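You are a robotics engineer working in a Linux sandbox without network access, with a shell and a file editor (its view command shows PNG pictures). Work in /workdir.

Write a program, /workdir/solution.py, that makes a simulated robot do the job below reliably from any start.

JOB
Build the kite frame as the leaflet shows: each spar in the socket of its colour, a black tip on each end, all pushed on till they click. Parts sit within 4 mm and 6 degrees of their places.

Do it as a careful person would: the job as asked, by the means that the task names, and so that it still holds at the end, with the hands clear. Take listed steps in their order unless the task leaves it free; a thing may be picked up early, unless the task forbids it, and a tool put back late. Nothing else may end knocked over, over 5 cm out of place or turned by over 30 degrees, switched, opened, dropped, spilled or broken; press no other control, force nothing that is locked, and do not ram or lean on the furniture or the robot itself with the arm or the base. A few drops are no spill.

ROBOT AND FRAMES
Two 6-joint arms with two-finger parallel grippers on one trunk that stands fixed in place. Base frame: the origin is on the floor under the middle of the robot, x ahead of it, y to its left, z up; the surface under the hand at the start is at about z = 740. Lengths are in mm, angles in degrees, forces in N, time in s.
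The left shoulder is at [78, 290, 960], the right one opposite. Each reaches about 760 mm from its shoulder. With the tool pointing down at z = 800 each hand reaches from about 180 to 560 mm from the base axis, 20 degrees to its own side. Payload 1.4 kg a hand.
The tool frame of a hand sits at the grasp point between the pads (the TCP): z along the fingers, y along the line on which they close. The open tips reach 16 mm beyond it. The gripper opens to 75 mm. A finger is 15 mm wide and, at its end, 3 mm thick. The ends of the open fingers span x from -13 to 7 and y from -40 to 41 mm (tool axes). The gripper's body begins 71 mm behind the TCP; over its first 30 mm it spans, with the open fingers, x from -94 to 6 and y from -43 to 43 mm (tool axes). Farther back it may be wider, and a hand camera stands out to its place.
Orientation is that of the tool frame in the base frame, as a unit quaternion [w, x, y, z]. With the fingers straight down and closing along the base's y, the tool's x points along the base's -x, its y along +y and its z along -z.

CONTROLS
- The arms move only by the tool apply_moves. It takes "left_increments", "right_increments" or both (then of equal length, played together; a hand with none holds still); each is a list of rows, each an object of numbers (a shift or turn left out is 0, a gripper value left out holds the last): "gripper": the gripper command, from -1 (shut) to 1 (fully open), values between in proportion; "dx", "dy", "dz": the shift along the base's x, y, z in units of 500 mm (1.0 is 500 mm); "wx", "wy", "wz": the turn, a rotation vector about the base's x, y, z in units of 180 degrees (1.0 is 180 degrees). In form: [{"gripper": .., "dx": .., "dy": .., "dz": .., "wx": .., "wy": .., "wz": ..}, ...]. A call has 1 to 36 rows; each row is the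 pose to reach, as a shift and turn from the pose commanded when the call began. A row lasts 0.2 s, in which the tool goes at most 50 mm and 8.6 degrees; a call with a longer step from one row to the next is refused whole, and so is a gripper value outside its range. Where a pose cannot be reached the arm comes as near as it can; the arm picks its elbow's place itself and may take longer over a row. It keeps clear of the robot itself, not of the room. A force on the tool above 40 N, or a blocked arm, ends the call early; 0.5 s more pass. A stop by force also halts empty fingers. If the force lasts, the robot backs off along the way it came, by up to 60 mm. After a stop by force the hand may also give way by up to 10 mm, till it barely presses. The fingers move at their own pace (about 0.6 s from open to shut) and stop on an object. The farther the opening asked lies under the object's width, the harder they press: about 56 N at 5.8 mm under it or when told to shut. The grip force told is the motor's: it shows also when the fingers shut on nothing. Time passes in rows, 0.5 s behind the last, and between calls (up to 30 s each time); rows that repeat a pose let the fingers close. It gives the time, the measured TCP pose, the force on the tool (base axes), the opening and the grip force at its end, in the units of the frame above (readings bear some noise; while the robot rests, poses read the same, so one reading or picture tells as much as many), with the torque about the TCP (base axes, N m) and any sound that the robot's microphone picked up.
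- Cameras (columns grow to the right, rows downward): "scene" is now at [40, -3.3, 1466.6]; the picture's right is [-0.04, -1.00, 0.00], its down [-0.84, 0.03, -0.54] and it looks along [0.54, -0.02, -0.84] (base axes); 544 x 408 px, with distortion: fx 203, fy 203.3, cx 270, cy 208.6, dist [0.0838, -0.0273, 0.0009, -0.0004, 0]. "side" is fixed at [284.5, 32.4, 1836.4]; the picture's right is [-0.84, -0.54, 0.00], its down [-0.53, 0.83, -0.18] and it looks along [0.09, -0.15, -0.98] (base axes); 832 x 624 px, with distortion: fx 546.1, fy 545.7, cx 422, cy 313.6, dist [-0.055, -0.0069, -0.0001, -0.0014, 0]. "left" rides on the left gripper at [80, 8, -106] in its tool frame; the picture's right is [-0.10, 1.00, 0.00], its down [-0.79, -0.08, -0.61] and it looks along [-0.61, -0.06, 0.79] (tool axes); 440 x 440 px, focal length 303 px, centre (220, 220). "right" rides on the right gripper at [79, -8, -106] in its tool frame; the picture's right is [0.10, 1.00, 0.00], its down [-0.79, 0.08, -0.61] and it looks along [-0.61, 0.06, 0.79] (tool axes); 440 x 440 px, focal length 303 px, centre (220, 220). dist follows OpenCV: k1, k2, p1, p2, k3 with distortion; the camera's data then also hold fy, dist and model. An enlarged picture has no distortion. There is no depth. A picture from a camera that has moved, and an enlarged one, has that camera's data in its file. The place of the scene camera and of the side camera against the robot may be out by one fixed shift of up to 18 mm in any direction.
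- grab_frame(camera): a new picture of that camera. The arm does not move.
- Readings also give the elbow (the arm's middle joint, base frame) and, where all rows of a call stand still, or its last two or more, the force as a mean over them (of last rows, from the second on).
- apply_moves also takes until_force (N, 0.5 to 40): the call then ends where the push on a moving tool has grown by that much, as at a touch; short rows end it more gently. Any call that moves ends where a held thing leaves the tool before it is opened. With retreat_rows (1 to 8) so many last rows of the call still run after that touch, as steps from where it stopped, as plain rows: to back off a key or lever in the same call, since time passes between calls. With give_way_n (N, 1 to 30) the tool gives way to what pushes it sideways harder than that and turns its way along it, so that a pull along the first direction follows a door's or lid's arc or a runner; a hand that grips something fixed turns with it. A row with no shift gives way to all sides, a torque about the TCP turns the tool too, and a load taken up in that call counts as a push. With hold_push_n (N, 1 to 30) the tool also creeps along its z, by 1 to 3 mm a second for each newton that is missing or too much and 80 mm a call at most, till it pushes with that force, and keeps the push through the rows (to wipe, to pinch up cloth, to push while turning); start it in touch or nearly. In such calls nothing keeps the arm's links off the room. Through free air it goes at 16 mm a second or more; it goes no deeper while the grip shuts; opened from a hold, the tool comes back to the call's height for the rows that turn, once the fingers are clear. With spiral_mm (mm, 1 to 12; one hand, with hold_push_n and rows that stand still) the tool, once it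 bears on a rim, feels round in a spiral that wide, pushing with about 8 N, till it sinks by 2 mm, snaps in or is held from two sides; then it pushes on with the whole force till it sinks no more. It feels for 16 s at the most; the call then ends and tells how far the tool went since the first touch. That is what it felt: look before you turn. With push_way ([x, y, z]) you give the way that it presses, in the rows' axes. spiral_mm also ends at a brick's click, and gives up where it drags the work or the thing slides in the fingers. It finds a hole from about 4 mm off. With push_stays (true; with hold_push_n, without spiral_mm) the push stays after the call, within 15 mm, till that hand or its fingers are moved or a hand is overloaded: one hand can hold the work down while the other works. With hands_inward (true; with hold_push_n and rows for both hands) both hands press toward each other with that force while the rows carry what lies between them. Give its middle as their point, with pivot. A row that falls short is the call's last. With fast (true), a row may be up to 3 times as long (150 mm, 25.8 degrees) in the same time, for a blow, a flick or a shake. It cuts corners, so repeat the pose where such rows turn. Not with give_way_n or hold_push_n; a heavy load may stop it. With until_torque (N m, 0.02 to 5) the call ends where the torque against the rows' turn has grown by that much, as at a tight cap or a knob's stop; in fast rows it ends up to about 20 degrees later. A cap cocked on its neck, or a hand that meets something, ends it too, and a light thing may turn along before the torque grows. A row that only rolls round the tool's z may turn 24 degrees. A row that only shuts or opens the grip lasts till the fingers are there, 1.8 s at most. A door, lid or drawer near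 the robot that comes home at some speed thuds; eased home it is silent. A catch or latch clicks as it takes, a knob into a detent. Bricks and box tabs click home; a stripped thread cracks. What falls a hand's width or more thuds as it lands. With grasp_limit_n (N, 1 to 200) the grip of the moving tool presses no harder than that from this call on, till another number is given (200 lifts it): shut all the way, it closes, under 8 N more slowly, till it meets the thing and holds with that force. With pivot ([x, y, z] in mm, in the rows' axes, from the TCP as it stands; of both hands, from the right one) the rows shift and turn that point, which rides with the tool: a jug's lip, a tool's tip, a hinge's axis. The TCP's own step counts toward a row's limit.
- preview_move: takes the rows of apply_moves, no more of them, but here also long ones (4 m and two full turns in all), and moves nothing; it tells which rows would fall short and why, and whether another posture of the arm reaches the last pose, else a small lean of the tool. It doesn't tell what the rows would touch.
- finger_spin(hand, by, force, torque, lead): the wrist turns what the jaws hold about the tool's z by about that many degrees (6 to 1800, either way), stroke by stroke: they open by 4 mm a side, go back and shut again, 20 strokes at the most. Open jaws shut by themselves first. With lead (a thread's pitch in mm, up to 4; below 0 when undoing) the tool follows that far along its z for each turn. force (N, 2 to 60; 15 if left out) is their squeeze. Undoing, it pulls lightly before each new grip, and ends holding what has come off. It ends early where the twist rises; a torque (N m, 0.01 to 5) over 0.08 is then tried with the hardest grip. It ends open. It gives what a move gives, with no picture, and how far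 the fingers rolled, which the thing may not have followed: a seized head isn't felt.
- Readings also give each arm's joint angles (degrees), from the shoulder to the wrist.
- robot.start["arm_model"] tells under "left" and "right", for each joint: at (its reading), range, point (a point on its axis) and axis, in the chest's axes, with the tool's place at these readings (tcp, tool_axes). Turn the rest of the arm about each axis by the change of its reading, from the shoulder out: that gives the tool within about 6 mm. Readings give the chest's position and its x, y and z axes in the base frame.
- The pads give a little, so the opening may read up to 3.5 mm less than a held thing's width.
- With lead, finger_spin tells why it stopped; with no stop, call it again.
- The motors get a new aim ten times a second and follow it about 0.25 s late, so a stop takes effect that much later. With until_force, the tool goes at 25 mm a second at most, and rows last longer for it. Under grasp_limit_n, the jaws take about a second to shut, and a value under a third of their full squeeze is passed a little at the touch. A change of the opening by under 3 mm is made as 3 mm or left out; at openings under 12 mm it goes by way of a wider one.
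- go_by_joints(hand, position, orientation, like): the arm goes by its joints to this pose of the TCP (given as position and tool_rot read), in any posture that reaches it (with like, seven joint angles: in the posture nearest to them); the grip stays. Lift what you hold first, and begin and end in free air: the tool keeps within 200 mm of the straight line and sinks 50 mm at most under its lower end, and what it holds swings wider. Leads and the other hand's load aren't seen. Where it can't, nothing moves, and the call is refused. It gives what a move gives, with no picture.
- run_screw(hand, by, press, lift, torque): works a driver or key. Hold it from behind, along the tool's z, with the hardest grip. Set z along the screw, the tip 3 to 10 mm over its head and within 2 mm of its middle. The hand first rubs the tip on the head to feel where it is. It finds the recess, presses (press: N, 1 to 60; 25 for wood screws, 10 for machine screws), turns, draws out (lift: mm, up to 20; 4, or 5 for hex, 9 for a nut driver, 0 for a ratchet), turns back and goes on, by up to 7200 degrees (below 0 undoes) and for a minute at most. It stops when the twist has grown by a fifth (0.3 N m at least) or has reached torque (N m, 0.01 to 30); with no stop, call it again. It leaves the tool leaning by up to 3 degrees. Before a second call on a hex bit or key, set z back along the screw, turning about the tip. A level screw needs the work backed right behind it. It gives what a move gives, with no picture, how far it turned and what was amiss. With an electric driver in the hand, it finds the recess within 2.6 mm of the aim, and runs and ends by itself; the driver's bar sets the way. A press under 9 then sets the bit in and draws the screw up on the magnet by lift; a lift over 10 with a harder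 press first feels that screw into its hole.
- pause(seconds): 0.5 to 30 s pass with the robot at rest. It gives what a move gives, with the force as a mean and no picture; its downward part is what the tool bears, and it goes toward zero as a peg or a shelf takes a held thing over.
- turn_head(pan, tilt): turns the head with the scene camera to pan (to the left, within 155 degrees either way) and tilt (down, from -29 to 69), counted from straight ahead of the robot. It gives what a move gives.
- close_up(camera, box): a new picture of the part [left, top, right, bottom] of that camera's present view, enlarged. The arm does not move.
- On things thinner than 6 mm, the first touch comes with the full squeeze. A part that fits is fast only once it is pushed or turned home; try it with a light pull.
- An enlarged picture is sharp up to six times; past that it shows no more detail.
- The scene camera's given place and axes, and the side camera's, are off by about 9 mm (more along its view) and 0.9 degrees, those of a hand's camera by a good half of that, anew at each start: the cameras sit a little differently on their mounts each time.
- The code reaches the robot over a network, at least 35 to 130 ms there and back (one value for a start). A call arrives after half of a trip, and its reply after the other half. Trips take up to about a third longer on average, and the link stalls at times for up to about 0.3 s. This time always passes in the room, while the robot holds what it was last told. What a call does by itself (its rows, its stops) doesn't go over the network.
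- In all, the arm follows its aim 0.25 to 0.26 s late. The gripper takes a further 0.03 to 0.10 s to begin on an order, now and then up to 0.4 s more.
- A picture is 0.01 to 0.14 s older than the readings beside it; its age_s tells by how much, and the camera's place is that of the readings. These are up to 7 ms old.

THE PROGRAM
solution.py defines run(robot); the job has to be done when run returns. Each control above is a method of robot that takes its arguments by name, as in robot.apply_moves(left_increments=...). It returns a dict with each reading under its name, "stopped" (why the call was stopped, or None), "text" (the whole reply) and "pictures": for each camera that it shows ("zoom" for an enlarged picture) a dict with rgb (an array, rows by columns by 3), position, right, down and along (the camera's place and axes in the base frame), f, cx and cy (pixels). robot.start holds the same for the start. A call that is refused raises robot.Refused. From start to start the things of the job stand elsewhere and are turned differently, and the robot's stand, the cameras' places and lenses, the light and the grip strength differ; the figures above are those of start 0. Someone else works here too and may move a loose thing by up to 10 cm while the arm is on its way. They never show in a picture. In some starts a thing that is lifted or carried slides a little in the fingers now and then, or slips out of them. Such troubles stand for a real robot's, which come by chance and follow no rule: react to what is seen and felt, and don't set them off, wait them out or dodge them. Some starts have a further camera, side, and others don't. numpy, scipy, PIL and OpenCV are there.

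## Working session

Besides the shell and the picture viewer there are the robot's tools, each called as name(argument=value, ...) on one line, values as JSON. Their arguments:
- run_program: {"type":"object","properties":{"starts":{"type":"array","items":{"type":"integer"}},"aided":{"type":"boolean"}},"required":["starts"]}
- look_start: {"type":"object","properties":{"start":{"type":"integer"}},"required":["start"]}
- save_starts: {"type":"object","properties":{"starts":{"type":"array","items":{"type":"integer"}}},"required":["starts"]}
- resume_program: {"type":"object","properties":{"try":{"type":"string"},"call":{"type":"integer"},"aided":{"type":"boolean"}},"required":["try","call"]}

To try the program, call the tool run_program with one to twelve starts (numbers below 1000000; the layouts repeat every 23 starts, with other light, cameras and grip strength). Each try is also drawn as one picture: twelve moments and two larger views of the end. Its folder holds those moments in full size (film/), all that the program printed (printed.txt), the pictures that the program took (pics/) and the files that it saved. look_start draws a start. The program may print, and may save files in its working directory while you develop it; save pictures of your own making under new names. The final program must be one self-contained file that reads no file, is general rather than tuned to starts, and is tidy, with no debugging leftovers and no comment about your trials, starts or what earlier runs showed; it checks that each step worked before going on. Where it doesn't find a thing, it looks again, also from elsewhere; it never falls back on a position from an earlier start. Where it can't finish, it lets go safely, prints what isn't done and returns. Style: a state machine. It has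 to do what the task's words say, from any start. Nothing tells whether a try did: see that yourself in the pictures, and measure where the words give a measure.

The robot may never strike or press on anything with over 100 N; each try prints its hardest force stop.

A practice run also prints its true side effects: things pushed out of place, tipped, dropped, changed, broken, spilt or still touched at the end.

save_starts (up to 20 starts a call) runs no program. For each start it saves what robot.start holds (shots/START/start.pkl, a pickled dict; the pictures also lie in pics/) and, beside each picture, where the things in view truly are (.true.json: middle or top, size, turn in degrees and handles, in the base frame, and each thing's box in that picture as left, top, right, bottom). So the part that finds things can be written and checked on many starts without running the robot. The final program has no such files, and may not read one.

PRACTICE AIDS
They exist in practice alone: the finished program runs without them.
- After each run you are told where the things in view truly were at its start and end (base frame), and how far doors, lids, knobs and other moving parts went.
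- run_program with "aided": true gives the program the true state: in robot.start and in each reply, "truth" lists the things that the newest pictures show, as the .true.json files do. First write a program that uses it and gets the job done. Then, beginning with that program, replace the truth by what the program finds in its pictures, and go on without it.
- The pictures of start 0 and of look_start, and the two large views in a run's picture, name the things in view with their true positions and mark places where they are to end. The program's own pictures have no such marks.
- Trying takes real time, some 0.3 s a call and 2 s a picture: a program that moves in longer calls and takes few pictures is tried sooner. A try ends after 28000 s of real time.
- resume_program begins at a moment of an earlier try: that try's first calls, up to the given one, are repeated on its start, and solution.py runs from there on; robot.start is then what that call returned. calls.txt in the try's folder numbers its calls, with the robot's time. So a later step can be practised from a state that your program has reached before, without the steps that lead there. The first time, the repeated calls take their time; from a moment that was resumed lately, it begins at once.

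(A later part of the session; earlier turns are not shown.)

```bash
cd /workdir; cat dev/a_kin.py dev/b_body.py dev/c_parts.py
```

```text
import collections
import itertools

import numpy as np
import cv2
from scipy.spatial import ConvexHull
from scipy.spatial.transform import Rotation

# ---------------------------------------------------------------- geometry
EX, EY, EZ = np.eye(3)
SIDE = {'left': 1.0, 'right': -1.0}
OTHER = {'left': 'right', 'right': 'left'}
DOWN = np.diag([-1.0, 1.0, -1.0])


def unit(v):
    v = np.asarray(v, float)
    return v / np.maximum(np.linalg.norm(v, axis=-1, keepdims=True), 1e-12)


def rot(vector):
    """Rotation matrix of a rotation vector in radians."""
    return cv2.Rodrigues(np.asarray(vector, float).reshape(3))[0]


def turn(axis, degrees):
    return rot(unit(axis) * np.radians(degrees))


def rotvec(matrix):
    return Rotation.from_matrix(matrix).as_rotvec()


def angle_between(a, b):
    return float(np.degrees(np.arccos(np.clip(unit(a) @ unit(b), -1, 1))))


def swing(a, b):
    """The smallest rotation that takes direction a to direction b."""
    axis = np.cross(unit(a), unit(b))
    if np.linalg.norm(axis) < 1e-9:
        return np.eye(3) if np.dot(a, b) > 0 else turn(axes_along(a)[:, 1], 180)
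    return turn(axis, angle_between(a, b))


def axes_along(x, up=EZ):
    """Right-handed axes with the given x and with z as near to `up` as it can be."""
    x = unit(x)
    y = np.cross(up, x)
    if np.linalg.norm(y) < 1e-6:
        y = np.cross(np.roll(up, 1), x)
    y = unit(y)
    return np.column_stack([x, y, np.cross(x, y)])


def pose(rotation=None, position=(0, 0, 0)):
    T = np.eye(4)
    if rotation is not None:
        T[:3, :3] = rotation
    T[:3, 3] = position
    return T


def shift(x=0.0, y=0.0, z=0.0):
    return pose(None, (x, y, z))


def inverse(T):
    return pose(T[:3, :3].T, -T[:3, :3].T @ T[:3, 3])


def place(T, points):
    return np.asarray(points, float) @ T[:3, :3].T + T[:3, 3]


def blend(A, B, part):
    R = rot(part * rotvec(B[:3, :3] @ A[:3, :3].T)) @ A[:3, :3]
    return pose(R, A[:3, 3] + part * (B[:3, 3] - A[:3, 3]))


def pose_gap(A, B):
    """Distance (mm) and angle (degrees) between two poses."""
    return (float(np.linalg.norm(A[:3, 3] - B[:3, 3])),
            float(np.degrees(np.linalg.norm(rotvec(A[:3, :3] @ B[:3, :3].T)))))


# -------------------------------------------------------------- kinematics
SHOULDER_OUT, UPPER_ARM, FOREARM, WRIST = 20.0, 264.0, 252.24, 74.0
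FOREARM_BEND = np.radians(13.76)
TCP_FROM_WRIST = np.array([44.0, 0.0, 166.3])
JOINT_LOW = np.radians([-140, -88, 2, -88, -88, -118])
JOINT_HIGH = np.radians([140, 118, 175, 88, 88, 118])


def axis_turns(axis, angles):
    c, s = np.cos(angles), np.sin(angles)
    R = np.zeros(np.shape(angles) + (3, 3))
    i, j = (axis + 1) % 3, (axis + 2) % 3
    R[..., axis, axis] = 1
    R[..., i, i] = R[..., j, j] = c
    R[..., j, i], R[..., i, j] = s, -s
    return R


class Arm:
    """Closed-form kinematics of one arm; every method also takes stacks of poses or angles."""

    def __init__(self, base):
        self.base = np.asarray(base, float)

    def chain(self, q):
        """Shoulder, elbow, wrist and hand joints, and the tool pose."""
        q = np.asarray(q, float)
        out = np.stack([np.cos(q[..., 0]), np.sin(q[..., 0]), 0 * q[..., 0]], -1)

        def link(length, lean):
            return length * (np.sin(lean)[..., None] * out + np.cos(lean)[..., None] * EZ)

        pitch = q[..., 1] + q[..., 2] + q[..., 3]
        shoulder = self.base + SHOULDER_OUT * out
        elbow = shoulder + link(UPPER_ARM, q[..., 1])
        wrist = elbow + link(FOREARM, q[..., 1] + q[..., 2] - FOREARM_BEND)
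        hand = wrist + link(WRIST, pitch)
        R = axis_turns(2, q[..., 0]) @ axis_turns(1, pitch) @ axis_turns(0, q[..., 4]) @ axis_turns(2, q[..., 5])
        T = np.zeros(q.shape[:-1] + (4, 4))
        T[..., :3, :3], T[..., :3, 3], T[..., 3, 3] = R, hand + R @ TCP_FROM_WRIST, 1
        return shoulder, elbow, wrist, hand, T

    def tool(self, q):
        return self.chain(q)[-1]

    def joints(self, T):
        """Joint angles with the elbow up; not a number where the pose is out of reach."""
        R = T[..., :3, :3]
        hand = T[..., :3, 3] - R @ TCP_FROM_WRIST - self.base
        q0 = np.arctan2(hand[..., 1], hand[..., 0])
        M = axis_turns(2, -q0) @ R
        q4 = -np.arcsin(np.clip(M[..., 1, 2], -1, 1))
        q5 = np.arctan2(M[..., 1, 0], M[..., 1, 1])
        pitch = np.arctan2(M[..., 0, 2], M[..., 2, 2]) % (2 * np.pi)
        r = np.hypot(hand[..., 0], hand[..., 1]) - SHOULDER_OUT - WRIST * np.sin(pitch)
        z = hand[..., 2] - WRIST * np.cos(pitch)
        cosine = (r * r + z * z - UPPER_ARM ** 2 - FOREARM ** 2) / (2 * UPPER_ARM * FOREARM)
        bend = np.where(np.abs(cosine) <= 1, np.arccos(np.clip(cosine, -1, 1)), np.nan)
        q1 = np.arctan2(r, z) - np.arctan2(FOREARM * np.sin(bend), UPPER_ARM + FOREARM * np.cos(bend))
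        q2 = bend + FOREARM_BEND
        return np.stack([q0, q1, q2, pitch - q1 - q2, q4, q5], -1)

    def jacobian(self, q):
        """Shift (mm) and turn (radians) of the tool per radian of each joint."""
        shoulder, elbow, wrist, hand, T = self.chain(q)
        across = np.array([-np.sin(q[0]), np.cos(q[0]), 0])
        fifth = axis_turns(2, q[0]) @ axis_turns(1, q[1] + q[2] + q[3]) @ EX
        axes = np.array([EZ, across, across, across, fifth, T[:3, 2]])
        points = np.array([self.base, shoulder, elbow, wrist, hand, hand])
        return np.vstack([np.cross(axes, T[:3, 3] - points).T, axes.T])


def joint_room(q):
    """Degrees left to the nearest joint limit, a stretched elbow counting as one."""
    low = JOINT_LOW.copy()
    low[2] = FOREARM_BEND + np.radians(8)
    room = np.degrees(np.minimum(q - low, JOINT_HIGH - q).min(-1))
    return np.where(np.isnan(room), -90.0, room)

# ------------------------------------------------------------ robot's body
TABLE_Z = 740.0
STIFFNESS = np.array([80.0, 80.0, 80.0, 10.0, 10.0, 10.0]) * 1000  # N mm per radian
FINGER_END = 16.0


def hand_balls(opening, side):
    """Balls (x, y, z, radius) in the tool frame that cover the fingers, the gripper and its camera."""
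    half = opening / 2
    finger = np.array([[2, 2, 11, 5], [-3, 3, 0, 9], [-2, 6, -14, 9], [-19, 5, -13, 8], [-7, 13, -33, 14],
                       [-32, 11, -33, 13], [-58, 14, -46, 13], [-83, 14, -52, 13], [-8, 18, -52, 14]], float)
    finger[:, 1] += half
    body = [[x, y, -65, 21] for x in (-79, -44, -9) for y in (-28, 0, 28)]
    body += [[-44, 0, -95, 33], [-44, 0, -125, 33], [-82, 0, -90, 19]]
    body += [[x, 6 * side, -114, 9] for x in (5, 25, 45, 62)] + [[87, 9 * side, -114, 20]]
    return np.vstack([finger, finger * [1, -1, 1, 1], body])


def link_balls(arm, q):
    """Balls over the links of an arm, the wrist's first."""
    shoulder, elbow, wrist, hand, _ = arm.chain(q)
    fifth = (axis_turns(2, q[..., 0]) @ axis_turns(1, q[..., 1] + q[..., 2] + q[..., 3]))[..., 0]
    balls = [(hand, 42), (hand - 42 * fifth, 38), (hand + 30 * fifth, 36), ((hand + wrist) / 2, 45), (wrist, 48)]
    balls += [(wrist + (elbow - wrist) * part, 45) for part in (0.2, 0.4, 0.6, 0.8)] + [(elbow, 58)]
    balls += [(elbow + (shoulder - elbow) * part, 48) for part in (0.25, 0.5, 0.75, 1.0)]
    return np.stack([np.concatenate([p, np.full(p.shape[:-1] + (1,), float(r))], -1) for p, r in balls], -2)


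def carry(T, balls):
    """Balls given in a frame, placed by one pose or by a stack of poses."""
    centres = np.einsum('...ij,nj->...ni', T[..., :3, :3], balls[:, :3]) + T[..., None, :3, 3]
    return np.concatenate([centres, np.broadcast_to(balls[:, 3:], centres.shape[:-1] + (1,))], -1)


def ball_gap(a, b):
    """Smallest gap between two sets of balls (or stacks of sets)."""
    squares = ((a[..., :3] ** 2).sum(-1)[..., :, None] + (b[..., :3] ** 2).sum(-1)[..., None, :]
               - 2 * a[..., :3] @ np.swapaxes(b[..., :3], -1, -2))
    gaps = np.sqrt(np.maximum(squares, 0)) - a[..., :, None, 3] - b[..., None, :, 3]
    return gaps.min((-1, -2))

# ------------------------------------------------------------------- parts
SPAR_LENGTH = {'blue': 241.0, 'yellow': 116.0, 'green': 161.0, 'red': 161.0}
SOCKET_YAW = {'blue': 0.0, 'red': 90.0, 'yellow': 180.0, 'green': 270.0}
SOCKET_MOUTH, PLUG_LENGTH, TIP_LENGTH, TIP_DEPTH = 32.0, 16.0, 26.0, 16.0


def ball_row(start, end, radius, spacing):
    count = int(np.ceil(np.linalg.norm(np.subtract(end, start)) / spacing)) + 1
    return np.column_stack([np.linspace(start, end, count), np.full(count, float(radius))])


def frame_balls(spars, tips):
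    balls = [[[0, 0, 5, 18]]]
    for colour, yaw in SOCKET_YAW.items():
        way = turn(EZ, yaw) @ EX
        balls.append([[*(23 * way), 11]])
        if colour in spars:
            reach = SOCKET_MOUTH - PLUG_LENGTH + SPAR_LENGTH[colour]
            balls.append(ball_row(40 * way, (reach - 4) * way, 6, 18))
            if colour in tips:
                balls.append([[*((reach + 2) * way), 10]])
    return np.vstack(balls)
```

```bash
cd /workdir; cat dev/d_shapes.py dev/e_vision.py dev/vlib.py dev/t9.py
```

```text
# ------------------------------------------------- shapes as a camera sees them
class Shape:
    """Convex solids, each of one kind of surface, and the rims and sides of those that are round."""

    def __init__(self):
        self.solids, self.rims, self.sides = [], [], []

    def block(self, kind, corners):
        planes = np.unique(ConvexHull(corners).equations.round(4), axis=0)
        self.solids.append((kind, planes))
        return self

    def box(self, kind, low, high):
        return self.block(kind, np.array(list(itertools.product(*zip(low, high))), float))

    def lathe(self, kind, profile, T=np.eye(4), rims=True):
        """Adds a body of revolution about the x of T; the profile lists (distance along, radius)."""
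        angles = np.linspace(0, 2 * np.pi, 24, endpoint=False)
        for (s0, r0), (s1, r1) in zip(profile, profile[1:]):
            if s1 > s0:
                self.block(kind, place(T, [[s, r * np.cos(a), r * np.sin(a)]
                                           for s, r in ((s0, r0), (s1, r1)) for a in angles]))
                if s1 - s0 > 1.2:
                    self.sides.append((kind, T, s0, r0, s1, r1))
        self.rims += [(kind, T, s, r) for s, r in profile if rims]
        return self

    def edges(self, eye, spacing):
        """Points on the rims and on the sides' outlines as seen from `eye`, with tangents and kinds."""
        points, tangents, kinds = [], [], []

        def add(kind, T, local, along):
            points.append(place(T, local))
            tangents.append(unit(along) @ T[:3, :3].T)
            kinds.extend([kind] * len(local))

        for kind, T, s, r in self.rims:
            a = np.linspace(0, 2 * np.pi, max(8, int(2 * np.pi * r / spacing)), endpoint=False)
            add(kind, T, np.column_stack([s + 0 * a, r * np.cos(a), r * np.sin(a)]),
                np.column_stack([0 * a, -np.sin(a), np.cos(a)]))
        for kind, T, s0, r0, s1, r1 in self.sides:
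            x, y, z = place(inverse(T), eye)
            cosine = (r0 + (r1 - r0) * (x - s0) / (s1 - s0)) / max(np.hypot(y, z), 1e-6)
            count = max(1, round((s1 - s0) / spacing))
            for sign in (-1, 1) if abs(cosine) < 1 else ():
                a = np.arctan2(z, y) + sign * np.arccos(cosine)
                start, end = (np.array([s, r * np.cos(a), r * np.sin(a)]) for s, r in ((s0, r0), (s1, r1)))
                part = (np.arange(count)[:, None] + 0.5) / count
                add(kind, T, start + part * (end - start), np.tile(end - start, (count, 1)))
        return np.vstack(points), np.vstack(tangents), np.array(kinds)


def cast(bodies, rays):
    """What rays from the origin meet first among (shape, pose) pairs: its kind and its distance."""
    nearest, kinds = np.full(len(rays), np.inf), np.full(len(rays), 'nothing')
    for shape, T in bodies:
        eye, ways = inverse(T)[:3, 3], rays @ T[:3, :3]
        for kind, planes in shape.solids:
            slope = ways @ planes[:, :3].T
            slope[slope == 0] = 1e-12
            reach = -(planes[:, :3] @ eye + planes[:, 3]) / slope
            enter = np.where(slope < 0, reach, 0).max(1)
            hit = (enter < np.where(slope > 0, reach, np.inf).min(1)) & (enter < nearest)
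            nearest[hit], kinds[hit] = enter[hit], kind
    return kinds, nearest


def cross_shape():
    shape = Shape().box('white', (-13, -13, -10), (13, 13, 10)).box('white', (-11, -4, 10), (11, 4, 24))
    for colour, yaw in SOCKET_YAW.items():
        shape.lathe(colour, [(13, SOCKET_RADIUS), (SOCKET_MOUTH, SOCKET_RADIUS), (SOCKET_MOUTH, 6.0)],
                    pose(turn(EZ, yaw)))
    return shape


def spar_shape(colour):
    shape = Shape().lathe(colour, PLUG_PROFILE)
    return shape.lathe('wood', [(PLUG_PROFILE[-1][0], 3.0), (95, 3.0)], rims=False)


def finger_shape(opening):
    """Both fingers, a little too large, as things that hide others."""
    shape = Shape()
    corners = np.array([[8, 0, 17], [-4, 0, 17], [8, 4, 17], [-4, 4, 17], [8, 0, -48], [8, 26, -48],
                        [-72, 0, -48], [-72, 20, -48]], float) + [0, opening / 2 - 0.3, 0]
    shape.block('finger', corners).block('finger', corners * [1, -1, 1])
    return shape.box('finger', (-94, -68, -80), (6, 68, -48))


SOCKET_RADIUS = 8.75
PLUG_PROFILE = [(0, 2.2), (1.5, 3.5), (16, 3.5), (16, 5.0), (26, 5.0), (26, 3.1), (51, 3.1)]
TIP_PROFILE = [(0, 5.0), (0, 7.0), (17, 7.0), (18.5, 4.2), (20.5, 4.2), (22, 7.0), (25, 6.4), (26, 3.0)]
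END_PROFILE = [(-70, 3.0), (-1, 3.0), (0, 2.2)]
SHAPES = {colour: spar_shape(colour) for colour in SPAR_LENGTH}
SHAPES.update(cross=cross_shape(), tip=Shape().lathe('black', TIP_PROFILE), end=Shape().lathe('wood', END_PROFILE))
SHAPES['end'].rims.pop(0)

# ------------------------------------------------------------------ vision
TABLE_TINT = np.array([0.20, -0.37])


def step(x):
    return 1 / (1 + np.exp(-np.clip(x, -30, 30)))


def sample(image, pixels):
    """Interpolated values of an image at a two-dimensional array of pixel positions."""
    return cv2.remap(image, np.asarray(pixels, np.float32), None, cv2.INTER_LINEAR, borderMode=cv2.BORDER_REPLICATE)


def table_tint(rgb):
    """The table top's red and blue against its green, as logarithms, in a picture that shows it."""
    values = np.log(np.asarray(rgb, float).reshape(-1, 3) + 1)
    tint = values[:, [0, 2]] - values[:, [1]]
    wood = (np.abs(tint - TABLE_TINT) < (0.2, 0.15)).all(1) & (values[:, 1] > 4)
    return np.median(tint[wood], axis=0) if wood.mean() > 0.03 else TABLE_TINT


class View:
    """A picture without distortion, with its camera's pose and what kind of surface each pixel shows."""

    def __init__(self, picture, tint, offset=(0, 0, 0)):
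        axes = np.column_stack([picture['right'], picture['down'], picture['along']])
        self.T = pose(Rotation.from_matrix(axes).as_matrix(), np.add(picture['position'], offset))
        self.rgb = np.asarray(picture['rgb'], np.float32)
        self.f, self.centre = float(picture['f']), np.array([picture['cx'], picture['cy']], float)
        self.size = np.array(self.rgb.shape[1::-1])
        self.tint, self.maps = tint, {}

    def project(self, points):
        """Pixels of points given in the camera's own frame."""
        return self.centre + self.f * points[..., :2] / np.maximum(points[..., 2:], 1.0)

    def rays(self, pixels):
        return unit(np.concatenate([(pixels - self.centre) / self.f, np.ones_like(pixels[..., :1])], -1))

    def inside(self, pixels, border=0):
        return ((pixels >= border) & (pixels <= self.size - 1 - border)).all(-1)

    def kind(self, name):
        """How surely each pixel shows the named kind of surface, from 0 to 1."""
        if not self.maps:
            gain = np.exp(np.insert(TABLE_TINT - self.tint, 1, 0)).astype(np.float32)
            r, g, b = np.log(cv2.GaussianBlur(self.rgb, (0, 0), 0.9) * gain + 2).transpose(2, 0, 1)
            dim = np.log(cv2.GaussianBlur(self.rgb, (0, 0), 1.4) * gain + 2)
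            warmth, redness = dim[..., 0] - dim[..., 2], dim[..., 0] - dim[..., 1]
            wood = step((r - b - 0.33) / 0.04) * step((g - b - 0.15) / 0.04) * step((0.95 - g + b) / 0.08)
            self.maps = {
                'red': step((r - g - 0.72) / 0.08),
                'green': step((g - r - 0.25) / 0.08) * step((g - b - 0.1) / 0.05),
                'blue': step((b - r - 0.25) / 0.08) * step((b - g - 0.1) / 0.05),
                'yellow': step((g - b - 0.9) / 0.08) * step((0.6 - r + g) / 0.05),
                'wood': wood * step((0.42 - np.abs(r - g)) / 0.03) * step((r - g - 0.03) / 0.03),
                'black': step((0.36 - np.abs(warmth)) / 0.04) * step((0.22 - np.abs(redness)) / 0.04)
                * step((4.85 - dim[..., 1]) / 0.1),
                'brown': step((redness - 0.33) / 0.03) * step((4.6 - dim[..., 1]) / 0.1)}
        return self.maps[name]


class Outline:
    """The edges of a shape that a view should show, the shape standing at T in the camera's frame."""

    def __init__(self, view, shape, T, others):
        scale = view.f / max(T[2, 3], 30.0)
        points, tangents, kinds = shape.edges(inverse(T)[:3, 3], max(1.0, 5 / scale))
        self.points, self.tangents = points, tangents
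        pixels, normals = self.seen(view, T)
        bodies = [(shape, T)] + list(others)
        clear = cast(bodies, view.rays(pixels))[1] > np.linalg.norm(place(T, points), axis=1) - 0.7
        gap = max(2.0, 0.3 * scale) * normals
        behind, ahead = (cast(bodies, view.rays(pixels + sign * gap))[0] for sign in (-1, 1))
        keep = clear & ((behind == kinds) | (ahead == kinds)) & (behind != 'finger') & (ahead != 'finger')
        self.points, self.kinds = points[keep], kinds[keep]
        self.tangents = (tangents * np.where(behind == kinds, 1, -1)[:, None])[keep]
        self.outer = (behind != ahead)[keep]

    def seen(self, view, T):
        """Pixels of the edge points and their normals, which point out of the shape."""
        points = place(T, self.points)
        pixels = view.project(points)
        along = unit(view.project(points + 0.1 * self.tangents @ T[:3, :3].T) - pixels)
        return pixels, along[:, ::-1] * [1, -1]


def find_edges(view, outline, T, reach):
    """The likeliest edge within `reach` pixels of each outline point: its pixel, normal and certainty."""
    pixels, normals = outline.seen(view, T)
    steps = np.arange(-int(reach) - 5, int(reach) + 6)
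    lines = pixels[:, None] + steps[:, None] * normals[:, None]
    along = normals[:, None, ::-1] * [1, -1]
    colours = np.mean([sample(view.rgb, lines + k * along) for k in (-3, -1.5, 0, 1.5, 3)], axis=0)
    own = np.zeros(lines.shape[:2], np.float32)
    for kind in set(outline.kinds):
        own[outline.kinds == kind] = sample(view.kind(kind), lines[outline.kinds == kind])

    def at(values, offset):
        return values[:, 4 + offset:values.shape[1] - 4 + offset]

    slope = (at(colours, 1) - at(colours, -1)) - 0.125 * (at(colours, 4) - at(colours, -4))
    sharp = np.linalg.norm(slope, axis=2) / (at(colours, 0).mean(2) + 40)
    inner, outer = at(own, -3), at(own, 3)
    fits = np.where((outline.kinds == 'wood')[:, None], inner,
                    np.where(outline.outer[:, None], inner * (1 - outer), 0.6 * inner * outer))
    peak = (sharp >= np.roll(sharp, 1, 1)) & (sharp >= np.roll(sharp, -1, 1)) & view.inside(at(lines, 0), 4)
    peak[:, [0, -1]] = False
    certainty = peak * fits * sharp ** 2 / (sharp ** 2 + 0.04 ** 2)
    best = (certainty * np.exp(-0.7 * (steps[4:-4] / reach) ** 2)).argmax(1).clip(1, sharp.shape[1] - 2)
    rows = np.arange(len(best))
    before, here, after = (sharp[rows, best + k] for k in (-1, 0, 1))
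    offset = steps[4:-4][best] + np.clip(0.5 * (after - before) / np.maximum(2 * here - before - after, 1e-6), -1, 1)
    return pixels + offset[:, None] * normals, normals, certainty[rows, best]


def nudged(T, change):
    """A pose shifted and turned about its own origin by six numbers (mm, radians)."""
    return pose(rot(change[3:]) @ T[:3, :3], T[:3, 3] + change[:3])


def difference(A, B):
    return np.concatenate([A[:3, 3] - B[:3, 3], rotvec(A[:3, :3] @ B[:3, :3].T)])


def fit_edges(view, outline, T, prior, weight, reaches):
    """Draws a pose onto the picture's edges; gives it with its information matrix and its support."""
    for reach in reaches:
        targets, normals, certainty = find_edges(view, outline, T, reach)
        for _ in range(3):
            points = place(T, outline.points)
            pixels = view.project(points)
            miss = ((targets - pixels) * normals).sum(1)
            pull = np.column_stack([normals * view.f, -(normals * (pixels - view.centre)).sum(1)]) / points[:, 2:]
            J = np.hstack([pull, np.cross(points - T[:3, 3], pull)])
            spread = max(0.7, 0.25 * reach)
            trust = certainty / (1 + (miss / spread) ** 2) / spread ** 2
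            information = J.T @ (trust[:, None] * J)
            T = nudged(T, np.linalg.solve(information + weight, J.T @ (trust * miss) - weight @ difference(T, prior)))
    counted = outline.outer & view.inside(pixels, 5)
    support = (certainty * (np.abs(miss) < 1.6))[counted].sum() / max(counted.sum(), 25)
    return T, information, support


def edge_fields(view, kinds, blur, stride, margin):
    """Per kind of surface, two thinned-out maps that tell where its edges run and which way they face."""
    fields = {}
    for kind in kinds:
        if kind == 'wood':
            light = np.log(cv2.GaussianBlur(view.rgb.mean(2), (0, 0), 1.0) + 40)
            light -= cv2.GaussianBlur(light, (0, 0), 2.5)
            slope = (cv2.Sobel(light, -1, 1, 0) + 1j * cv2.Sobel(light, -1, 0, 1)) / 8
            field = slope ** 2 / (np.abs(slope) ** 2 + 0.005 ** 2) * cv2.dilate(view.kind(kind), np.ones((5, 5))) / 3
        else:
            field = (cv2.Sobel(view.kind(kind), -1, 1, 0) + 1j * cv2.Sobel(view.kind(kind), -1, 0, 1)) / -8
        pair = cv2.GaussianBlur(np.dstack([field.real, field.imag]).astype(np.float32), (0, 0), blur) * 2.5 * blur
        pair = np.dstack([np.clip(pair, -1, 1), np.full(pair.shape[:2], -0.2, np.float32)])[::stride, ::stride]
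        fields[kind] = np.pad(pair, ((margin, margin), (margin, margin), (0, 0)))
    return fields


def rough_poses(view, outline, prior, spread, tilt, count=3):
    """Poses near the prior whose outline, slid over the picture, matches it best."""
    middle = place(prior, outline.points.mean(0))
    scale = view.f / middle[2]
    blur = float(np.clip(0.6 * scale, 2.0, 6.0))
    stride = int(blur)
    span = int(min(spread * scale, 260) / stride) + 1
    chosen = np.flatnonzero(outline.outer)
    chosen = chosen[::len(chosen) // 70 + 1]
    fields = edge_fields(view, set(outline.kinds[chosen]), blur, stride, 2 * span)
    offsets = np.arange(-span, span + 1) * stride
    penalty = 0.08 * (offsets[:, None] ** 2 + offsets ** 2) / (spread * scale) ** 2
    ray, found = unit(middle), []
    for spin, depth in itertools.product(np.linspace(-tilt, tilt, 2 * int(tilt / 3.5) + 3), (-0.6, 0, 0.6)):
        R = turn(ray, spin)
        T = pose(R, middle + depth * min(spread, 25) * ray - R @ middle) @ prior
        pixels, normals = outline.seen(view, T)
        score = np.zeros((2 * span + 1, 2 * span + 1), np.float32)
        for i in chosen:
            field, (nx, ny) = fields[outline.kinds[i]], normals[i]
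            u, v = np.round(pixels[i] / stride).astype(int) + span
            window = field[max(v, 0):v + 2 * span + 1, max(u, 0):u + 2 * span + 1]
            if min(u, v) >= 0 and window.shape[:2] == score.shape:
                facing = (nx * nx - ny * ny, 2 * nx * ny) if outline.kinds[i] == 'wood' else (nx, ny)
                score += window @ np.array([*facing, 1], np.float32)
        score = score / len(chosen) - penalty - 0.02 * (spin / tilt) ** 2
        v, u = np.unravel_index(score.argmax(), score.shape)
        towards = view.rays(view.project(middle) + [offsets[u], offsets[v]])
        found.append((score[v, u], pose(None, (towards - ray) * np.linalg.norm(middle)) @ T))
    return [T for _, T in sorted(found, key=lambda item: -item[0])[:count]], blur


Fit = collections.namedtuple('Fit', 'T information support')


def track(view, shape, expected, spread, tilt, others=()):
    """Finds a shape within about `spread` mm and `tilt` degrees of where it is expected (base frame)."""
    to_camera = inverse(view.T)
    prior = to_camera @ expected
    others = [(other, to_camera @ T) for other, T in others]
    if prior[2, 3] < 30:
        return Fit(expected, np.zeros((6, 6)), 0.0)
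    outline = Outline(view, shape, prior, others)
    if outline.outer.sum() < 8:
        return Fit(expected, np.zeros((6, 6)), 0.0)
    weight = np.diag(np.repeat([3 / spread, 3 / np.radians(tilt)], 3) ** 2)
    starts, blur = rough_poses(view, outline, prior, spread, tilt)
    fits = []
    for T in starts:
        for reaches in ((3 * blur, 2 * blur), (1.5 * blur, 4), (3, 2.5)):
            outline = Outline(view, shape, T, others)
            if outline.outer.sum() < 8:
                break
            T, information, support = fit_edges(view, outline, T, prior, weight, reaches)
        else:
            fits.append(Fit(view.T @ T, information, support))
    return max(fits, key=lambda fit: fit.support, default=Fit(expected, np.zeros((6, 6)), 0.0))
import json,pickle,glob,time,sys,os
for f in ('a_kin','b_body','c_parts','d_shapes','e_vision'): exec(open(f'/workdir/dev/{f}.py').read())
from PIL import Image
np.set_printoptions(precision=2,suppress=True,linewidth=200)
def loadpic(f):
    d=json.load(open(f[:-4]+'.json')); d['rgb']=np.array(Image.open(f).convert('RGB')); return d
def draw(view,items,others=(),s=2,gam=.7):
    im=cv2.resize(((view.rgb/255)**gam*255).astype(np.uint8),None,fx=s,fy=s,interpolation=cv2.INTER_CUBIC)
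    C=inverse(view.T)
    for shape,T,col in items:
        o=Outline(view,shape,C@T,[(a,C@b) for a,b in others]); px,n=o.seen(view,C@T)
        for p,k in zip(px,o.outer):
            cv2.circle(im,tuple(int(round(x)) for x in ((p+.5)*s-.5)*4),4,col if k else (255,255,0),-1,cv2.LINE_AA,2)
    return im
def sheet(ims,cols,f='/workdir/pics/m.png'):
    h=max(i.shape[0] for i in ims); w=max(i.shape[1] for i in ims); M=np.zeros((h*-(-len(ims)//cols),w*cols,3),np.uint8)
    for k,i in enumerate(ims): M[k//cols*h:k//cols*h+i.shape[0],k%cols*w:k%cols*w+i.shape[1]]=i
    Image.fromarray(M).save(f)
def toolT(r,h):
    q=r[h+'_tool_rot']; return pose(Rotation.from_quat([q[1],q[2],q[3],q[0]]).as_matrix(),r[h+'_position'])
def dirn(a): return turn(EZ,a)@EX
exec(open('/workdir/dev/vlib.py').read())
d='runs/016_start0/pics/'; tint=np.array([.16,-.34])
def tip(c,yaw): return pose(turn(EZ,yaw+90),c)@shift(-13)
def spar(c,yaw,L): return pose(turn(EZ,yaw+90),c)@shift(-L/2)
cases=[('005','tip',tip([445,-378,761],22)),('008','tip',tip([405,-394,761],22)),('025','tip',tip([332,-96,747],59)),('031','tip',tip([332,-96,747],59)),('033','tip',tip([332,-96,747],59)),
('051','blue',spar([536,-194,759],-123,241)),('051','yellow',spar([510,-218,759],-123,116)),('070','blue',spar([260,8,744],9,241)),('072','blue',spar([260,8,744],9,241))]
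ims=[]
for n,k,T in cases:
    v=View(loadpic(d+n+'_zoom.png'),tint); t=time.time(); f=track(v,SHAPES[k],T,20,12)
    print(n,k,'sup %.2f'%f.support,'d',f.T[:3,3]-T[:3,3],'axis',np.degrees(f.T[:3,0]@T[:3,:3])[1:],'%.2fs'%(time.time()-t))
    ims.append(draw(v,[(SHAPES[k],f.T,(0,255,0))],s=1.3))
sheet(ims,3)
```

```bash
cd /workdir; cat dev/x_exp.py; echo ------; cat dev/e6.py; echo ------; cat dev/e5.py; echo -----; cat dev/t7.py
```

```text
import pickle, time
from PIL import Image
np.set_printoptions(precision=1,suppress=True,linewidth=190)
DEAD=np.radians([.25,.8,1.,.5,.4,.5])
class Bot:
    def __init__(s,robot):
        s.r=robot; s.last=robot.start; s.log=[]
        s.arm={h:Arm([60,300*SIDE[h],960]) for h in SIDE}
        s.cmd={h:s.q(h) for h in SIDE}; s.grip={h:s.last[h+'_gripper_width']/37.5-1 for h in SIDE}
        s.bias={h:np.zeros(6) for h in SIDE}
    def T(s,h):
        q=s.last[h+'_tool_rot']
        return pose(Rotation.from_quat([q[1],q[2],q[3],q[0]]).as_matrix(),s.last[h+'_position'])
    def q(s,h): return s.arm[h].joints(s.T(h))
    def call(s,name,**k):
        r=getattr(s.r,name)(**k)
        if 'left_position' in r: s.last=r
        s.log.append((name,k,{a:b for a,b in r.items() if a!='pictures'}))
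        extra=[l for l in r['text'].split('\n') if not l.startswith(('left_','right_','time','chest','head','left j','right j')) and 'times;' not in l]
        if extra or r['stopped']: print('   >>',len(s.log),r['stopped'],extra)
        return r
    def send(s,paths,**k):
        n=max(len(p) for p in paths.values())
        for i in range(0,n,36):
            a={}
            for h,p in paths.items():
                p=list(p)+[p[-1]]*(n-len(p)); C=s.arm[h].tool(s.cmd[h]); rows=[]
                for q in p[i:i+36]:
                    T=s.arm[h].tool(q); d=(T[:3,3]-C[:3,3])/500; w=rotvec(T[:3,:3]@C[:3,:3].T)/np.pi
                    rows.append({a:float(v) for a,v in dict(dx=d[0],dy=d[1],dz=d[2],wx=w[0],wy=w[1],wz=w[2],gripper=s.grip[h]).items()})
                a[h+'_increments']=rows; s.cmd[h]=q
            r=s.call('apply_moves',**a,**k)
        return r
    def path(s,h,T,v=30,straight=False):
        q0=s.cmd[h]; q1=s.arm[h].joints(T); assert joint_room(q1)>-6,(h,np.degrees(q1))
        q1=q1+s.bias[h]
        for n in range(1,200):
            if straight: qs=[s.arm[h].joints(blend(s.arm[h].tool(q0),s.arm[h].tool(q1),(i+1)/n)) for i in range(n)]
            else: qs=[q0+(q1-q0)*(i+1)/n for i in range(n)]
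            Ts=[s.arm[h].tool(q) for q in [q0]+qs]; g=np.array([pose_gap(a,b) for a,b in zip(Ts,Ts[1:])]).max(0)
            if g[0]<v and g[1]<7: return qs
    def go(s,h,T,v=30,dither=False,straight=False):
        qs=s.path(h,T,v,straight)
        if dither: qs+=[qs[-1]+a*DEAD*[1,1,-1,1,1,1] for a in (3,-2.6,2.2,-1.9,1.6,-1.3,1,-.7,.4,0)]
        r=s.send({h:qs})
        if dither: s.bias[h]=s.cmd[h]-s.q(h)
        print(h,'go err',s.T(h)[:3,3]-T[:3,3],'e',np.degrees(s.cmd[h]-s.q(h)))
        return r
    def fingers(s,h,w,**k):
        s.grip[h]=w/37.5-1; r=s.send({h:[s.cmd[h]]*2},**k); print(h,'width',r[h+'_gripper_width'],r[h+'_grasp_force'])
    def shot(s,cam,box=None):
        s.call('grab_frame',camera=cam) if box is None else s.call('close_up',camera=cam,box=box)
    def zoom(s,cam,P,half):
        c=s.r.start['pictures'][cam]; d=np.array(P)-c['position']
        u=c['cx']+c['f']*d@c['right']/(d@c['along']); v=c['cy']+c['f']*d@c['down']/(d@c['along'])
        s.call('close_up',camera=cam,box=[int(u-half),int(v-half),int(u+half),int(v+half)])
    def thing(s,name): return [t for t in s.last['truth'] if t['name']==name][0]
    def ff(s,h,F,P):
        q=s.q(h); J=s.arm[h].jacobian(q)
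        return (J[:3].T@F+J[3:].T@np.cross(P-s.T(h)[:3,3],F))/STIFFNESS
    def save(s): pickle.dump(s.log,open('log.pkl','wb'))
def dirn(a): return turn(EZ,a)@EX
------
def run(robot):
    b=Bot(robot)
    try: main(b)
    finally: b.save()
def near(b,name,P):
    return min([t for t in b.last['truth'] if t['name']==name],key=lambda t:np.linalg.norm(np.array(t['centre'])-P))
def main(b):
    h='right'
    t=near(b,'spar tip',[445,-378,761]); P=np.array(t['centre'])
    # end grasp, pitched outward 35
    G=pose(turn(EZ,t['yaw'])@DOWN@turn(EY,-35),P)@shift(-2,0,-11)
    b.grip[h]=42/37.5-1
    b.go(h,G@shift(z=-120)); b.shot(h)
    b.go(h,G@shift(z=-45),dither=True); b.shot(h,[120,60,340,280]); b.zoom('side',P,50)
    b.go(h,G,v=10,dither=True,straight=True); b.shot(h,[150,110,290,250]); b.zoom('side',P,50)
    b.fingers(h,0); b.shot(h,[150,110,290,250])
    b.go(h,shift(z=50)@G,v=15,straight=True); b.shot(h,[150,110,290,250]); print(near(b,'spar tip',P+[0,0,50]))
    Q=np.array([330,-100,747.])
    G2=pose(turn(EZ,60)@DOWN@turn(EY,-35),Q)@shift(-2,0,-11)
    b.go(h,shift(z=60)@G2); b.go(h,shift(z=10)@G2,dither=True); b.shot(h,[150,110,290,250]); print(near(b,'spar tip',Q))
    b.go(h,shift(z=-6)@G2,v=4,straight=True); b.shot(h,[150,110,290,250]); print(near(b,'spar tip',Q))
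    b.fingers(h,40); b.shot(h,[150,110,290,250]); print(near(b,'spar tip',Q))
    b.go(h,G2@shift(z=-60),v=12,straight=True); b.shot(h,[120,60,340,280]); print(near(b,'spar tip',Q))
    b.call('pause',seconds=10); b.shot(h,[120,60,340,280]); t=near(b,'spar tip',Q); print(t)
    P=np.array(t['centre'])
    G=pose(turn(EZ,t['yaw']+90)@DOWN@turn(EY,15),P)@shift(-2,0,-10)
    b.grip[h]=30/37.5-1
    b.go(h,G@shift(z=-45),dither=True); b.shot(h,[120,60,340,280])
    b.go(h,G,v=10,dither=True,straight=True); b.shot(h,[150,110,290,250])
    b.fingers(h,0); b.shot(h,[150,110,290,250])
    b.go(h,shift(z=50)@G,v=15,straight=True); b.shot(h,[150,110,290,250]); print(near(b,'spar tip',P+[0,0,50]))
    b.go(h,shift(z=12)@G,v=15,straight=True,dither=True); b.shot(h,[150,110,290,250]); print(near(b,'spar tip',P))
    b.fingers(h,40); b.call('pause',seconds=3); b.shot(h); print('dropped',near(b,'spar tip',P))
    b.go(h,shift(z=90)@G,v=15,straight=True)
    # spar relay
    sp=b.thing('blue spar'); u=dirn(sp['yaw']-90)
    G=pose(turn(EZ,sp['yaw']+90)@DOWN@turn(EY,-25),np.array(sp['centre'])+u*(120.5-55))@shift(-2,0,-11)
    b.grip[h]=24/37.5-1
    b.go(h,shift(z=120)@G); b.shot(h); b.go(h,G@shift(z=-45),dither=True); b.shot(h,[120,20,340,240])
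    b.go(h,G,v=10,dither=True,straight=True); b.fingers(h,0);b.shot(h,[120,20,340,240])
    b.go(h,shift(z=50)@G,v=15,straight=True); b.shot(h,[120,20,340,240]); print(b.thing('blue spar'))
    G2=pose(turn(EZ,100)@DOWN@turn(EY,-25),[270,-60,745])@shift(-2,0,-11)
    b.go(h,shift(z=60)@G2); b.go(h,shift(z=10)@G2,dither=True); b.shot(h,[120,20,340,240]); print(b.thing('blue spar'))
    b.go(h,shift(z=-6)@G2,v=4,straight=True); b.shot(h,[120,20,340,240]); print(b.thing('blue spar'))
    b.fingers(h,24); b.go(h,G2@shift(z=-60),v=12,straight=True); b.shot(h); print(b.thing('blue spar'))
    b.call('pause',seconds=10); b.shot(h,[120,20,340,240]); sp=b.thing('blue spar'); print(sp); u=dirn(sp['yaw']-90)
    G=pose(turn(EZ,sp['yaw']+90)@DOWN@turn(EY,15),np.array(sp['centre'])+u*(120.5-42)+[0,0,1])@shift(-2,0,-11)
    b.go(h,G@shift(z=-45),dither=True); b.shot(h,[120,20,340,240])
    b.go(h,shift(z=-3)@G,v=10,dither=True,straight=True); b.fingers(h,0);b.shot(h,[120,20,340,240])
    b.go(h,shift(z=50)@G,v=15,straight=True); b.shot(h,[120,20,340,240]); print(b.thing('blue spar'),b.T(h))
    b.zoom('side',b.T(h)[:3,3],60)
    b.fingers(h,40); b.call('pause',seconds=3); b.shot(h); print('dropped',b.thing('blue spar'))
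------
def run(robot):
    b=Bot(robot); b.grip={'left':-1,'right':-1}
    try: main(b)
    finally: b.save()
def show(b,tag,u):
    c=b.thing('centre cross'); s=b.thing('red spar')
    print(tag,'gap %.1f'%((np.array(s['centre'])-c['centre'])@u-32-80.5),'read',(b.T('right')[:3,3]-b.T('left')[:3,3])@axes_along(u),'ctilt',c['tilt'],'FL',b.last['left_ft_force'],'FR',b.last['right_ft_force'],b.last['left_gripper_width'],b.last['right_gripper_width'],b.last['time'])
def main(b):
    c=b.thing('centre cross'); u=dirn(c['yaw']+90); m=np.array(c['centre'])-[0,0,7]+32*u
    T=b.T('right')
    show(b,'0',u)
    for d in (3,6,9,12,15,18):
        q=b.arm['right'].joints(pose(None,-d*u)@T)
        b.send({'right':[q+a*DEAD*[1,1,-1,1,1,1] for a in (2,-1.7,1.4,-1.1,.8,-.5,0)]}); show(b,f'in {d}',u)
        if d in (6,18): b.shot('left',[80,120,200,240]);b.shot('right',[150,80,290,220])
    q0={h:b.cmd[h].copy() for h in SIDE}
    f={'left':b.ff('left',u,m),'right':b.ff('right',-u,m)}
    for F in (3,6,9,12,15,18,21,24):
        ramp=list(np.linspace(0,F,8)[1:])+list(np.linspace(F,0,8))
        r=b.send({h:[q0[h]+k*f[h] for k in ramp] for h in SIDE}); show(b,f'F {F}',u)
        b.shot('left',[80,120,200,240])
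        if 'click' in r['text'] or r['stopped']: break
    b.shot('right',[150,80,290,220])
-----
import sys
for f in ('a_kin','b_body','c_parts'): exec(open(f'dev/{f}.py').read())
np.set_printoptions(precision=1,suppress=True,linewidth=200)
ARM={h:Arm([60,300*SIDE[h],960]) for h in SIDE}
def ffq(arm,q,F,P):
    sh,el,wr,ha,T=arm.chain(q)
    ac=np.stack([-np.sin(q[:,0]),np.cos(q[:,0]),0*q[:,0]],-1)
    fi=(axis_turns(2,q[:,0])@axis_turns(1,q[:,1]+q[:,2]+q[:,3]))[...,0]
    ax=np.stack([0*ac+EZ,ac,ac,ac,fi,T[:,:3,2]],1); pt=np.stack([0*ac+arm.base,sh,el,wr,ha,ha],1)
    return (ax*np.cross(P[:,None]-pt,F[:,None])).sum(-1)/STIFFNESS
def skel(arm,q):
    sh,el,wr,ha,T=arm.chain(q)
    P=np.stack([el,(el+wr)/2,(el+3*wr)/4,wr,ha],1); return np.concatenate([P,0*P[...,:1]],-1)
def raygap(c,P,balls):
    d=P-c; L=np.linalg.norm(d,axis=-1,keepdims=True); u=d/L
    v=balls[...,:3]-c[:,None]; t=np.clip((v*u[:,None]).sum(-1),25,L-12)
    return (np.linalg.norm(v-t[...,None]*u[:,None],axis=-1)-balls[...,3]).min(1)
def setup(kind,col,sig,phi,p,s):
    H=pose(turn(EZ,180 if sig>0 else 0)@DOWN@turn(EY,phi),[0,0,11])@shift(-2,0,-16)
    S=pose(turn(EZ,SOCKET_YAW[col]))
    if kind=='spar':
        others=[c for c in SPAR_LENGTH if c!=col and (col in('red','green') or c in('blue','yellow'))]
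        fb=frame_balls(others,[]); home=16; mouth=32
        pb=ball_row([20,0,0],[SPAR_LENGTH[col],0,0],6,18)
        G=pose(DOWN@turn(EY,p),[s,0,0])@shift(-2,0,-11)
    else:
        fb=frame_balls(list(SPAR_LENGTH),[c for c in SPAR_LENGTH if c!=col]); mouth=16+SPAR_LENGTH[col]; home=mouth-16
        pb=np.array([[13,0,0,9.]]); G=pose(DOWN@turn(EY,p),[12,0,0])@shift(-2,0,-9)
    return dict(kind=kind,H=H,S=S,fb=fb,pb=pb,G=G,home=home,mouth=mouth)
def poses(x):
    R=axis_turns(2,np.radians(x[:,3]))@axis_turns(1,np.radians(x[:,4]))@axis_turns(0,np.radians(x[:,5]))
    W=np.zeros((len(x),4,4)); W[:,:3,:3]=R; W[:,:3,3]=x[:,:3]; W[:,3,3]=1
    Ro=np.zeros((len(x),4,4)); Ro[:,:3,:3]=axis_turns(0,np.radians(x[:,6])); Ro[:,3,3]=1
    return W,Ro
def margins(x,c):
    W,Ro=poses(x)   # W: hub centre, x along the socket
    F=W@inverse(c['S']); TH=F@c['H']; u=W[:,:3,0]; M=W[:,:3,3]+u*c['mouth']
    qH=ARM['left'].joints(TH); m={}
    Ps=[W@Ro@shift(d) for d in (c['home'],c['mouth']+8,c['mouth']+30)]
    TI=[P@c['G'] for P in Ps]; qI=[ARM['right'].joints(T) for T in TI]
    back=TI[0]@shift(z=-45); qB=ARM['right'].joints(back)
    qHf=qH+ffq(ARM['left'],qH,27*u,M); qIf=qI[0]+ffq(ARM['right'],qI[0],-27*u,M)
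    m['jH']=joint_room(qH)-4; m['jI']=np.min([joint_room(q) for q in qI+[qB]],0)-4; m['jF']=np.minimum(joint_room(qHf),joint_room(qIf))+2
    qH,qHf,qIf,qB=[np.nan_to_num(q) for q in (qH,qHf,qIf,qB)]; qI=[np.nan_to_num(q) for q in qI]
    hb=carry(TH,hand_balls(8,1)); fb=carry(F,c['fb']); lH=link_balls(ARM['left'],qH); H=np.concatenate([hb,lH],1)
    ib=hand_balls(26,-1); body=ib[np.r_[4:9,13:len(ib)]]
    g=[];gf=[];low=[];vis=[]
    for T,q,P in ((TI[0],qI[0],Ps[0]),(TI[2],qI[2],Ps[2]),(back,qB,Ps[0])):
        I=np.concatenate([carry(T,ib),link_balls(ARM['right'],q)],1); pb=carry(P,c['pb'])
        g.append(ball_gap(np.concatenate([I,pb],1),H)); gf.append(ball_gap(np.concatenate([carry(T,body),I[:,len(ib):]],1),fb))
        low.append(np.concatenate([carry(T,ib),pb],1))
        gf.append(ball_gap(pb,I[:,len(ib):]))
    m['hands']=np.min(g,0)*.8; m['frame']=np.minimum(np.min(gf,0)*1.0,ball_gap(fb,lH)*.5)
    m['wrist']=(np.minimum(ball_gap(skel(ARM['left'],qH),skel(ARM['right'],qI[0]))-25,ball_gap(skel(ARM['left'],qHf),skel(ARM['right'],qIf)))-150)*.5
    B=np.concatenate(low+[hb,fb],1); L=np.concatenate([lH[:,:6],link_balls(ARM['right'],qI[0])[:,:6]],1); A=np.concatenate([B,L],1)
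    m['room']=np.min([(A[...,2]-A[...,3]).min(1)-772,680-(A[...,0]+A[...,3]).max(1),(B[...,0]-B[...,3]).min(1)-150,590-(abs(A[...,1])+A[...,3]).max(1)],0)*.7
    cI=(TI[1]@np.array([80,-8,-106,1.]))[:,:3]; cH=(TH@np.array([80,8,-106,1.]))[:,:3]
    m['seeI']=raygap(cI,M-4*u,hb)*1.5+5
    if c['kind']=='spar':
        m['seeI']=np.minimum(m['seeI'],raygap(cI,M-2*u,fb[:,:1])*3+10)
        I=carry(TI[1],ib); sH=np.minimum(raygap(cH,M+12*u,np.concatenate([hb,I],1)),raygap(cH,M,np.concatenate([hb,I],1)))
        a=unit(np.cross(cI-M,u)); b=unit(np.cross(cH-M,u)); m['_stereo']=np.degrees(np.arccos(np.clip((a*b).sum(-1),-1,1))); m['_seeH']=sH
    m['_ffmm']=np.maximum(np.linalg.norm(ARM['left'].tool(qHf)[:,:3,3]-TH[:,:3,3],axis=1),np.linalg.norm(ARM['right'].tool(qIf)[:,:3,3]-TI[0][:,:3,3],axis=1))
    return m
def score(x,c):
    m=margins(x,c); v=np.array([a for k,a in m.items() if k[0]!='_']); v=np.nan_to_num(v,nan=-100)
    soft=-4*np.log(np.exp(-np.clip(v,-300,40)/4).sum(0))
    return soft-.03*(x[:,2]-800)-.03*(abs(x[:,4])+abs(x[:,5]))
LO=np.array([250,-200,790,-180,-45,-70,-110.]); HI=np.array([620,300,950,180,45,70,110.])
def solve(c,seed=0,n=120,it=70):
    r=np.random.default_rng(seed); X=r.uniform(LO,HI,(1500,7)); S=score(X,c); k=np.argsort(-S)[:n]; X,S=X[k],S[k]
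    for i in range(it):
        a,b,d=(X[r.integers(0,n,n)] for _ in range(3)); best=X[np.argsort(-S)[r.integers(0,max(3,n//5),n)]]
        Y=X+.6*(best-X)+.6*(b-d); Y=np.where(r.random((n,7))<.9,Y,X); Y[:,3]=(Y[:,3]+180)%360-180; Y=np.clip(Y,LO,HI); T=score(Y,c)
        w=T>S; X[w]=Y[w]; S[w]=T[w]
    return X[S.argmax()],S.max()
def show(tag,x,c):
    print(tag,'%.1f'%score(x[None],c)[0],np.round(x).astype(int).tolist(),' '.join(f'{k}={v[0]:.0f}' for k,v in margins(x[None],c).items()),flush=True)
if __name__=='__main__':
    kind=sys.argv[1]; phi=float(sys.argv[2]); p=float(sys.argv[3]); s=float(sys.argv[4])
    for col in SOCKET_YAW:
        for sig in (1,-1):
            c=setup(kind,col,sig,phi,p,s); x,S=solve(c); show(f'{kind} {col:6s} {sig:2d}',x,c)
```

View /workdir/start0/pics/000_side.png

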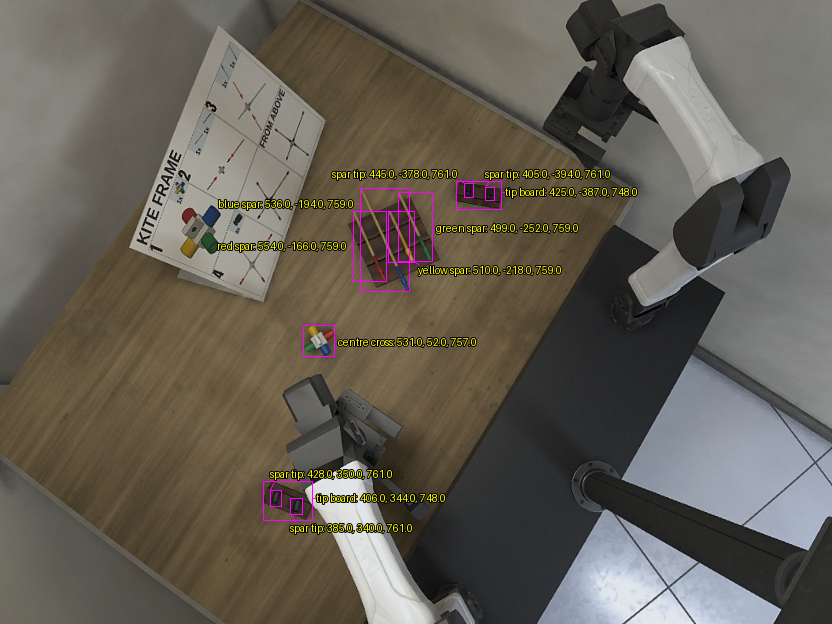

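```bash
cd /workdir; python3 dev/mont.py 4 480 $(for i in 1 2 3 4 5 6 7 8 9 10 11 13; do echo shots/$i/pics/*scene.png; done); cat dev/mont.py; ls shots/1 shots/1/pics; python3 - <<'E'
import json,glob
f=glob.glob('/workdir/shots/1/pics/*scene.true.json')[0]
print(open(f).read()[:3000])
E
```

```text
import sys,glob
from PIL import Image, ImageDraw
def mont(files,out,cols=3,w=520):
    ims=[Image.open(f).convert('RGB') for f in files]
    ims=[i.resize((w,int(i.height*w/i.width)),Image.LANCZOS) for i in ims]
    h=max(i.height for i in ims); rows=(len(ims)+cols-1)//cols
    m=Image.new('RGB',(w*cols,h*rows))
    for k,i in enumerate(ims):
        ImageDraw.Draw(i).text((3,3),files[k].split('/')[-1],fill=(255,255,0))
        m.paste(i,((k%cols)*w,(k//cols)*h))
    m.save(out)
if __name__=='__main__':
    mont(sys.argv[3:],'/workdir/pics/m.png',int(sys.argv[1]),int(sys.argv[2]))
shots/1:
pics
start.pkl

shots/1/pics:
000_left.json
000_left.png
000_left.true.json
000_right.json
000_right.png
000_right.true.json
000_scene.json
000_scene.png
000_scene.true.json
000_side.json
000_side.png
000_side.true.json
{"time_s": 0.0, "things": [{"name": "centre cross", "centre": [412.0, 388.0, 757.0], "size": [64.0, 64.0, 34.0], "yaw": 82.0, "tilt": 0, "foot_top_z": [740.0, 774.0], "box": [376, 205, 401, 230]}, {"name": "yellow spar", "centre": [426.0, -213.0, 759.0], "size": [10.0, 10.0, 116.0], "yaw": -85.0, "tilt": 90, "foot_top_z": [753.0, 765.0], "box": [171, 214, 177, 255]}, {"name": "spar tip", "centre": [550.0, 265.0, 761.0], "size": [14.0, 14.0, 26.0], "yaw": -28.0, "tilt": 90, "foot_top_z": [753.0, 769.0], "box": [345, 265, 355, 273]}, {"name": "blue spar", "centre": [433.0, -178.0, 759.0], "size": [10.0, 10.0, 241.0], "yaw": -85.0, "tilt": 90, "foot_top_z": [753.0, 765.0], "box":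 [182, 201, 191, 280]}, {"name": "spar tip", "centre": [387.0, -389.0, 761.0], "size": [14.0, 14.0, 26.0], "yaw": 34.0, "tilt": 90, "foot_top_z": [753.0, 769.0], "box": [103, 220, 114, 229]}, {"name": "red spar", "centre": [430.0, -144.0, 759.0], "size": [10.0, 10.0, 161.0], "yaw": -85.0, "tilt": 90, "foot_top_z": [752.0, 765.0], "box": [194, 206, 203, 263]}, {"name": "spar tip", "centre": [589.0, 244.0, 761.0], "size": [14.0, 14.0, 26.0], "yaw": -28.0, "tilt": 90, "foot_top_z": [753.0, 769.0], "box": [339, 280, 350, 289]}, {"name": "green spar", "centre": [438.0, -246.0, 759.0], "size": [10.0, 10.0, 161.0], "yaw": -85.0, "tilt": 90, "foot_top_z": [752.0, 765.0], "box": [158, 211, 165, 269]}, {"name": "spar tip", "centre": [424.0, -365.0, 761.0], "size": [14.0, 14.0, 26.0], "yaw": 34.0, "tilt": 90, "foot_top_z": [753.0, 769.0], "box": [112, 232, 123, 242]}, {"name": "spar rest", "centre": [425.0, -195.0, 750.0], "size": [144.0, 150.0, 20.0], "yaw": -85.0, "tilt": 0, "foot_top_z": [740.0, 760.0], "box": [154, 205, 210, 265]}, {"name": "tip board", "centre": [568.0, 254.0, 748.0], "size": [44.0, 92.0, 16.0], "yaw": -118.0, "tilt": 0, "foot_top_z": [740.0, 756.0], "box": [333, 258, 360, 296]}, {"name": "tip board", "centre": [405.0, -378.0, 748.0], "size": [44.0, 92.0, 16.0], "yaw": -56.0, "tilt": 0, "foot_top_z": [740.0, 756.0], "box": [99, 214, 131, 249]}]}
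```

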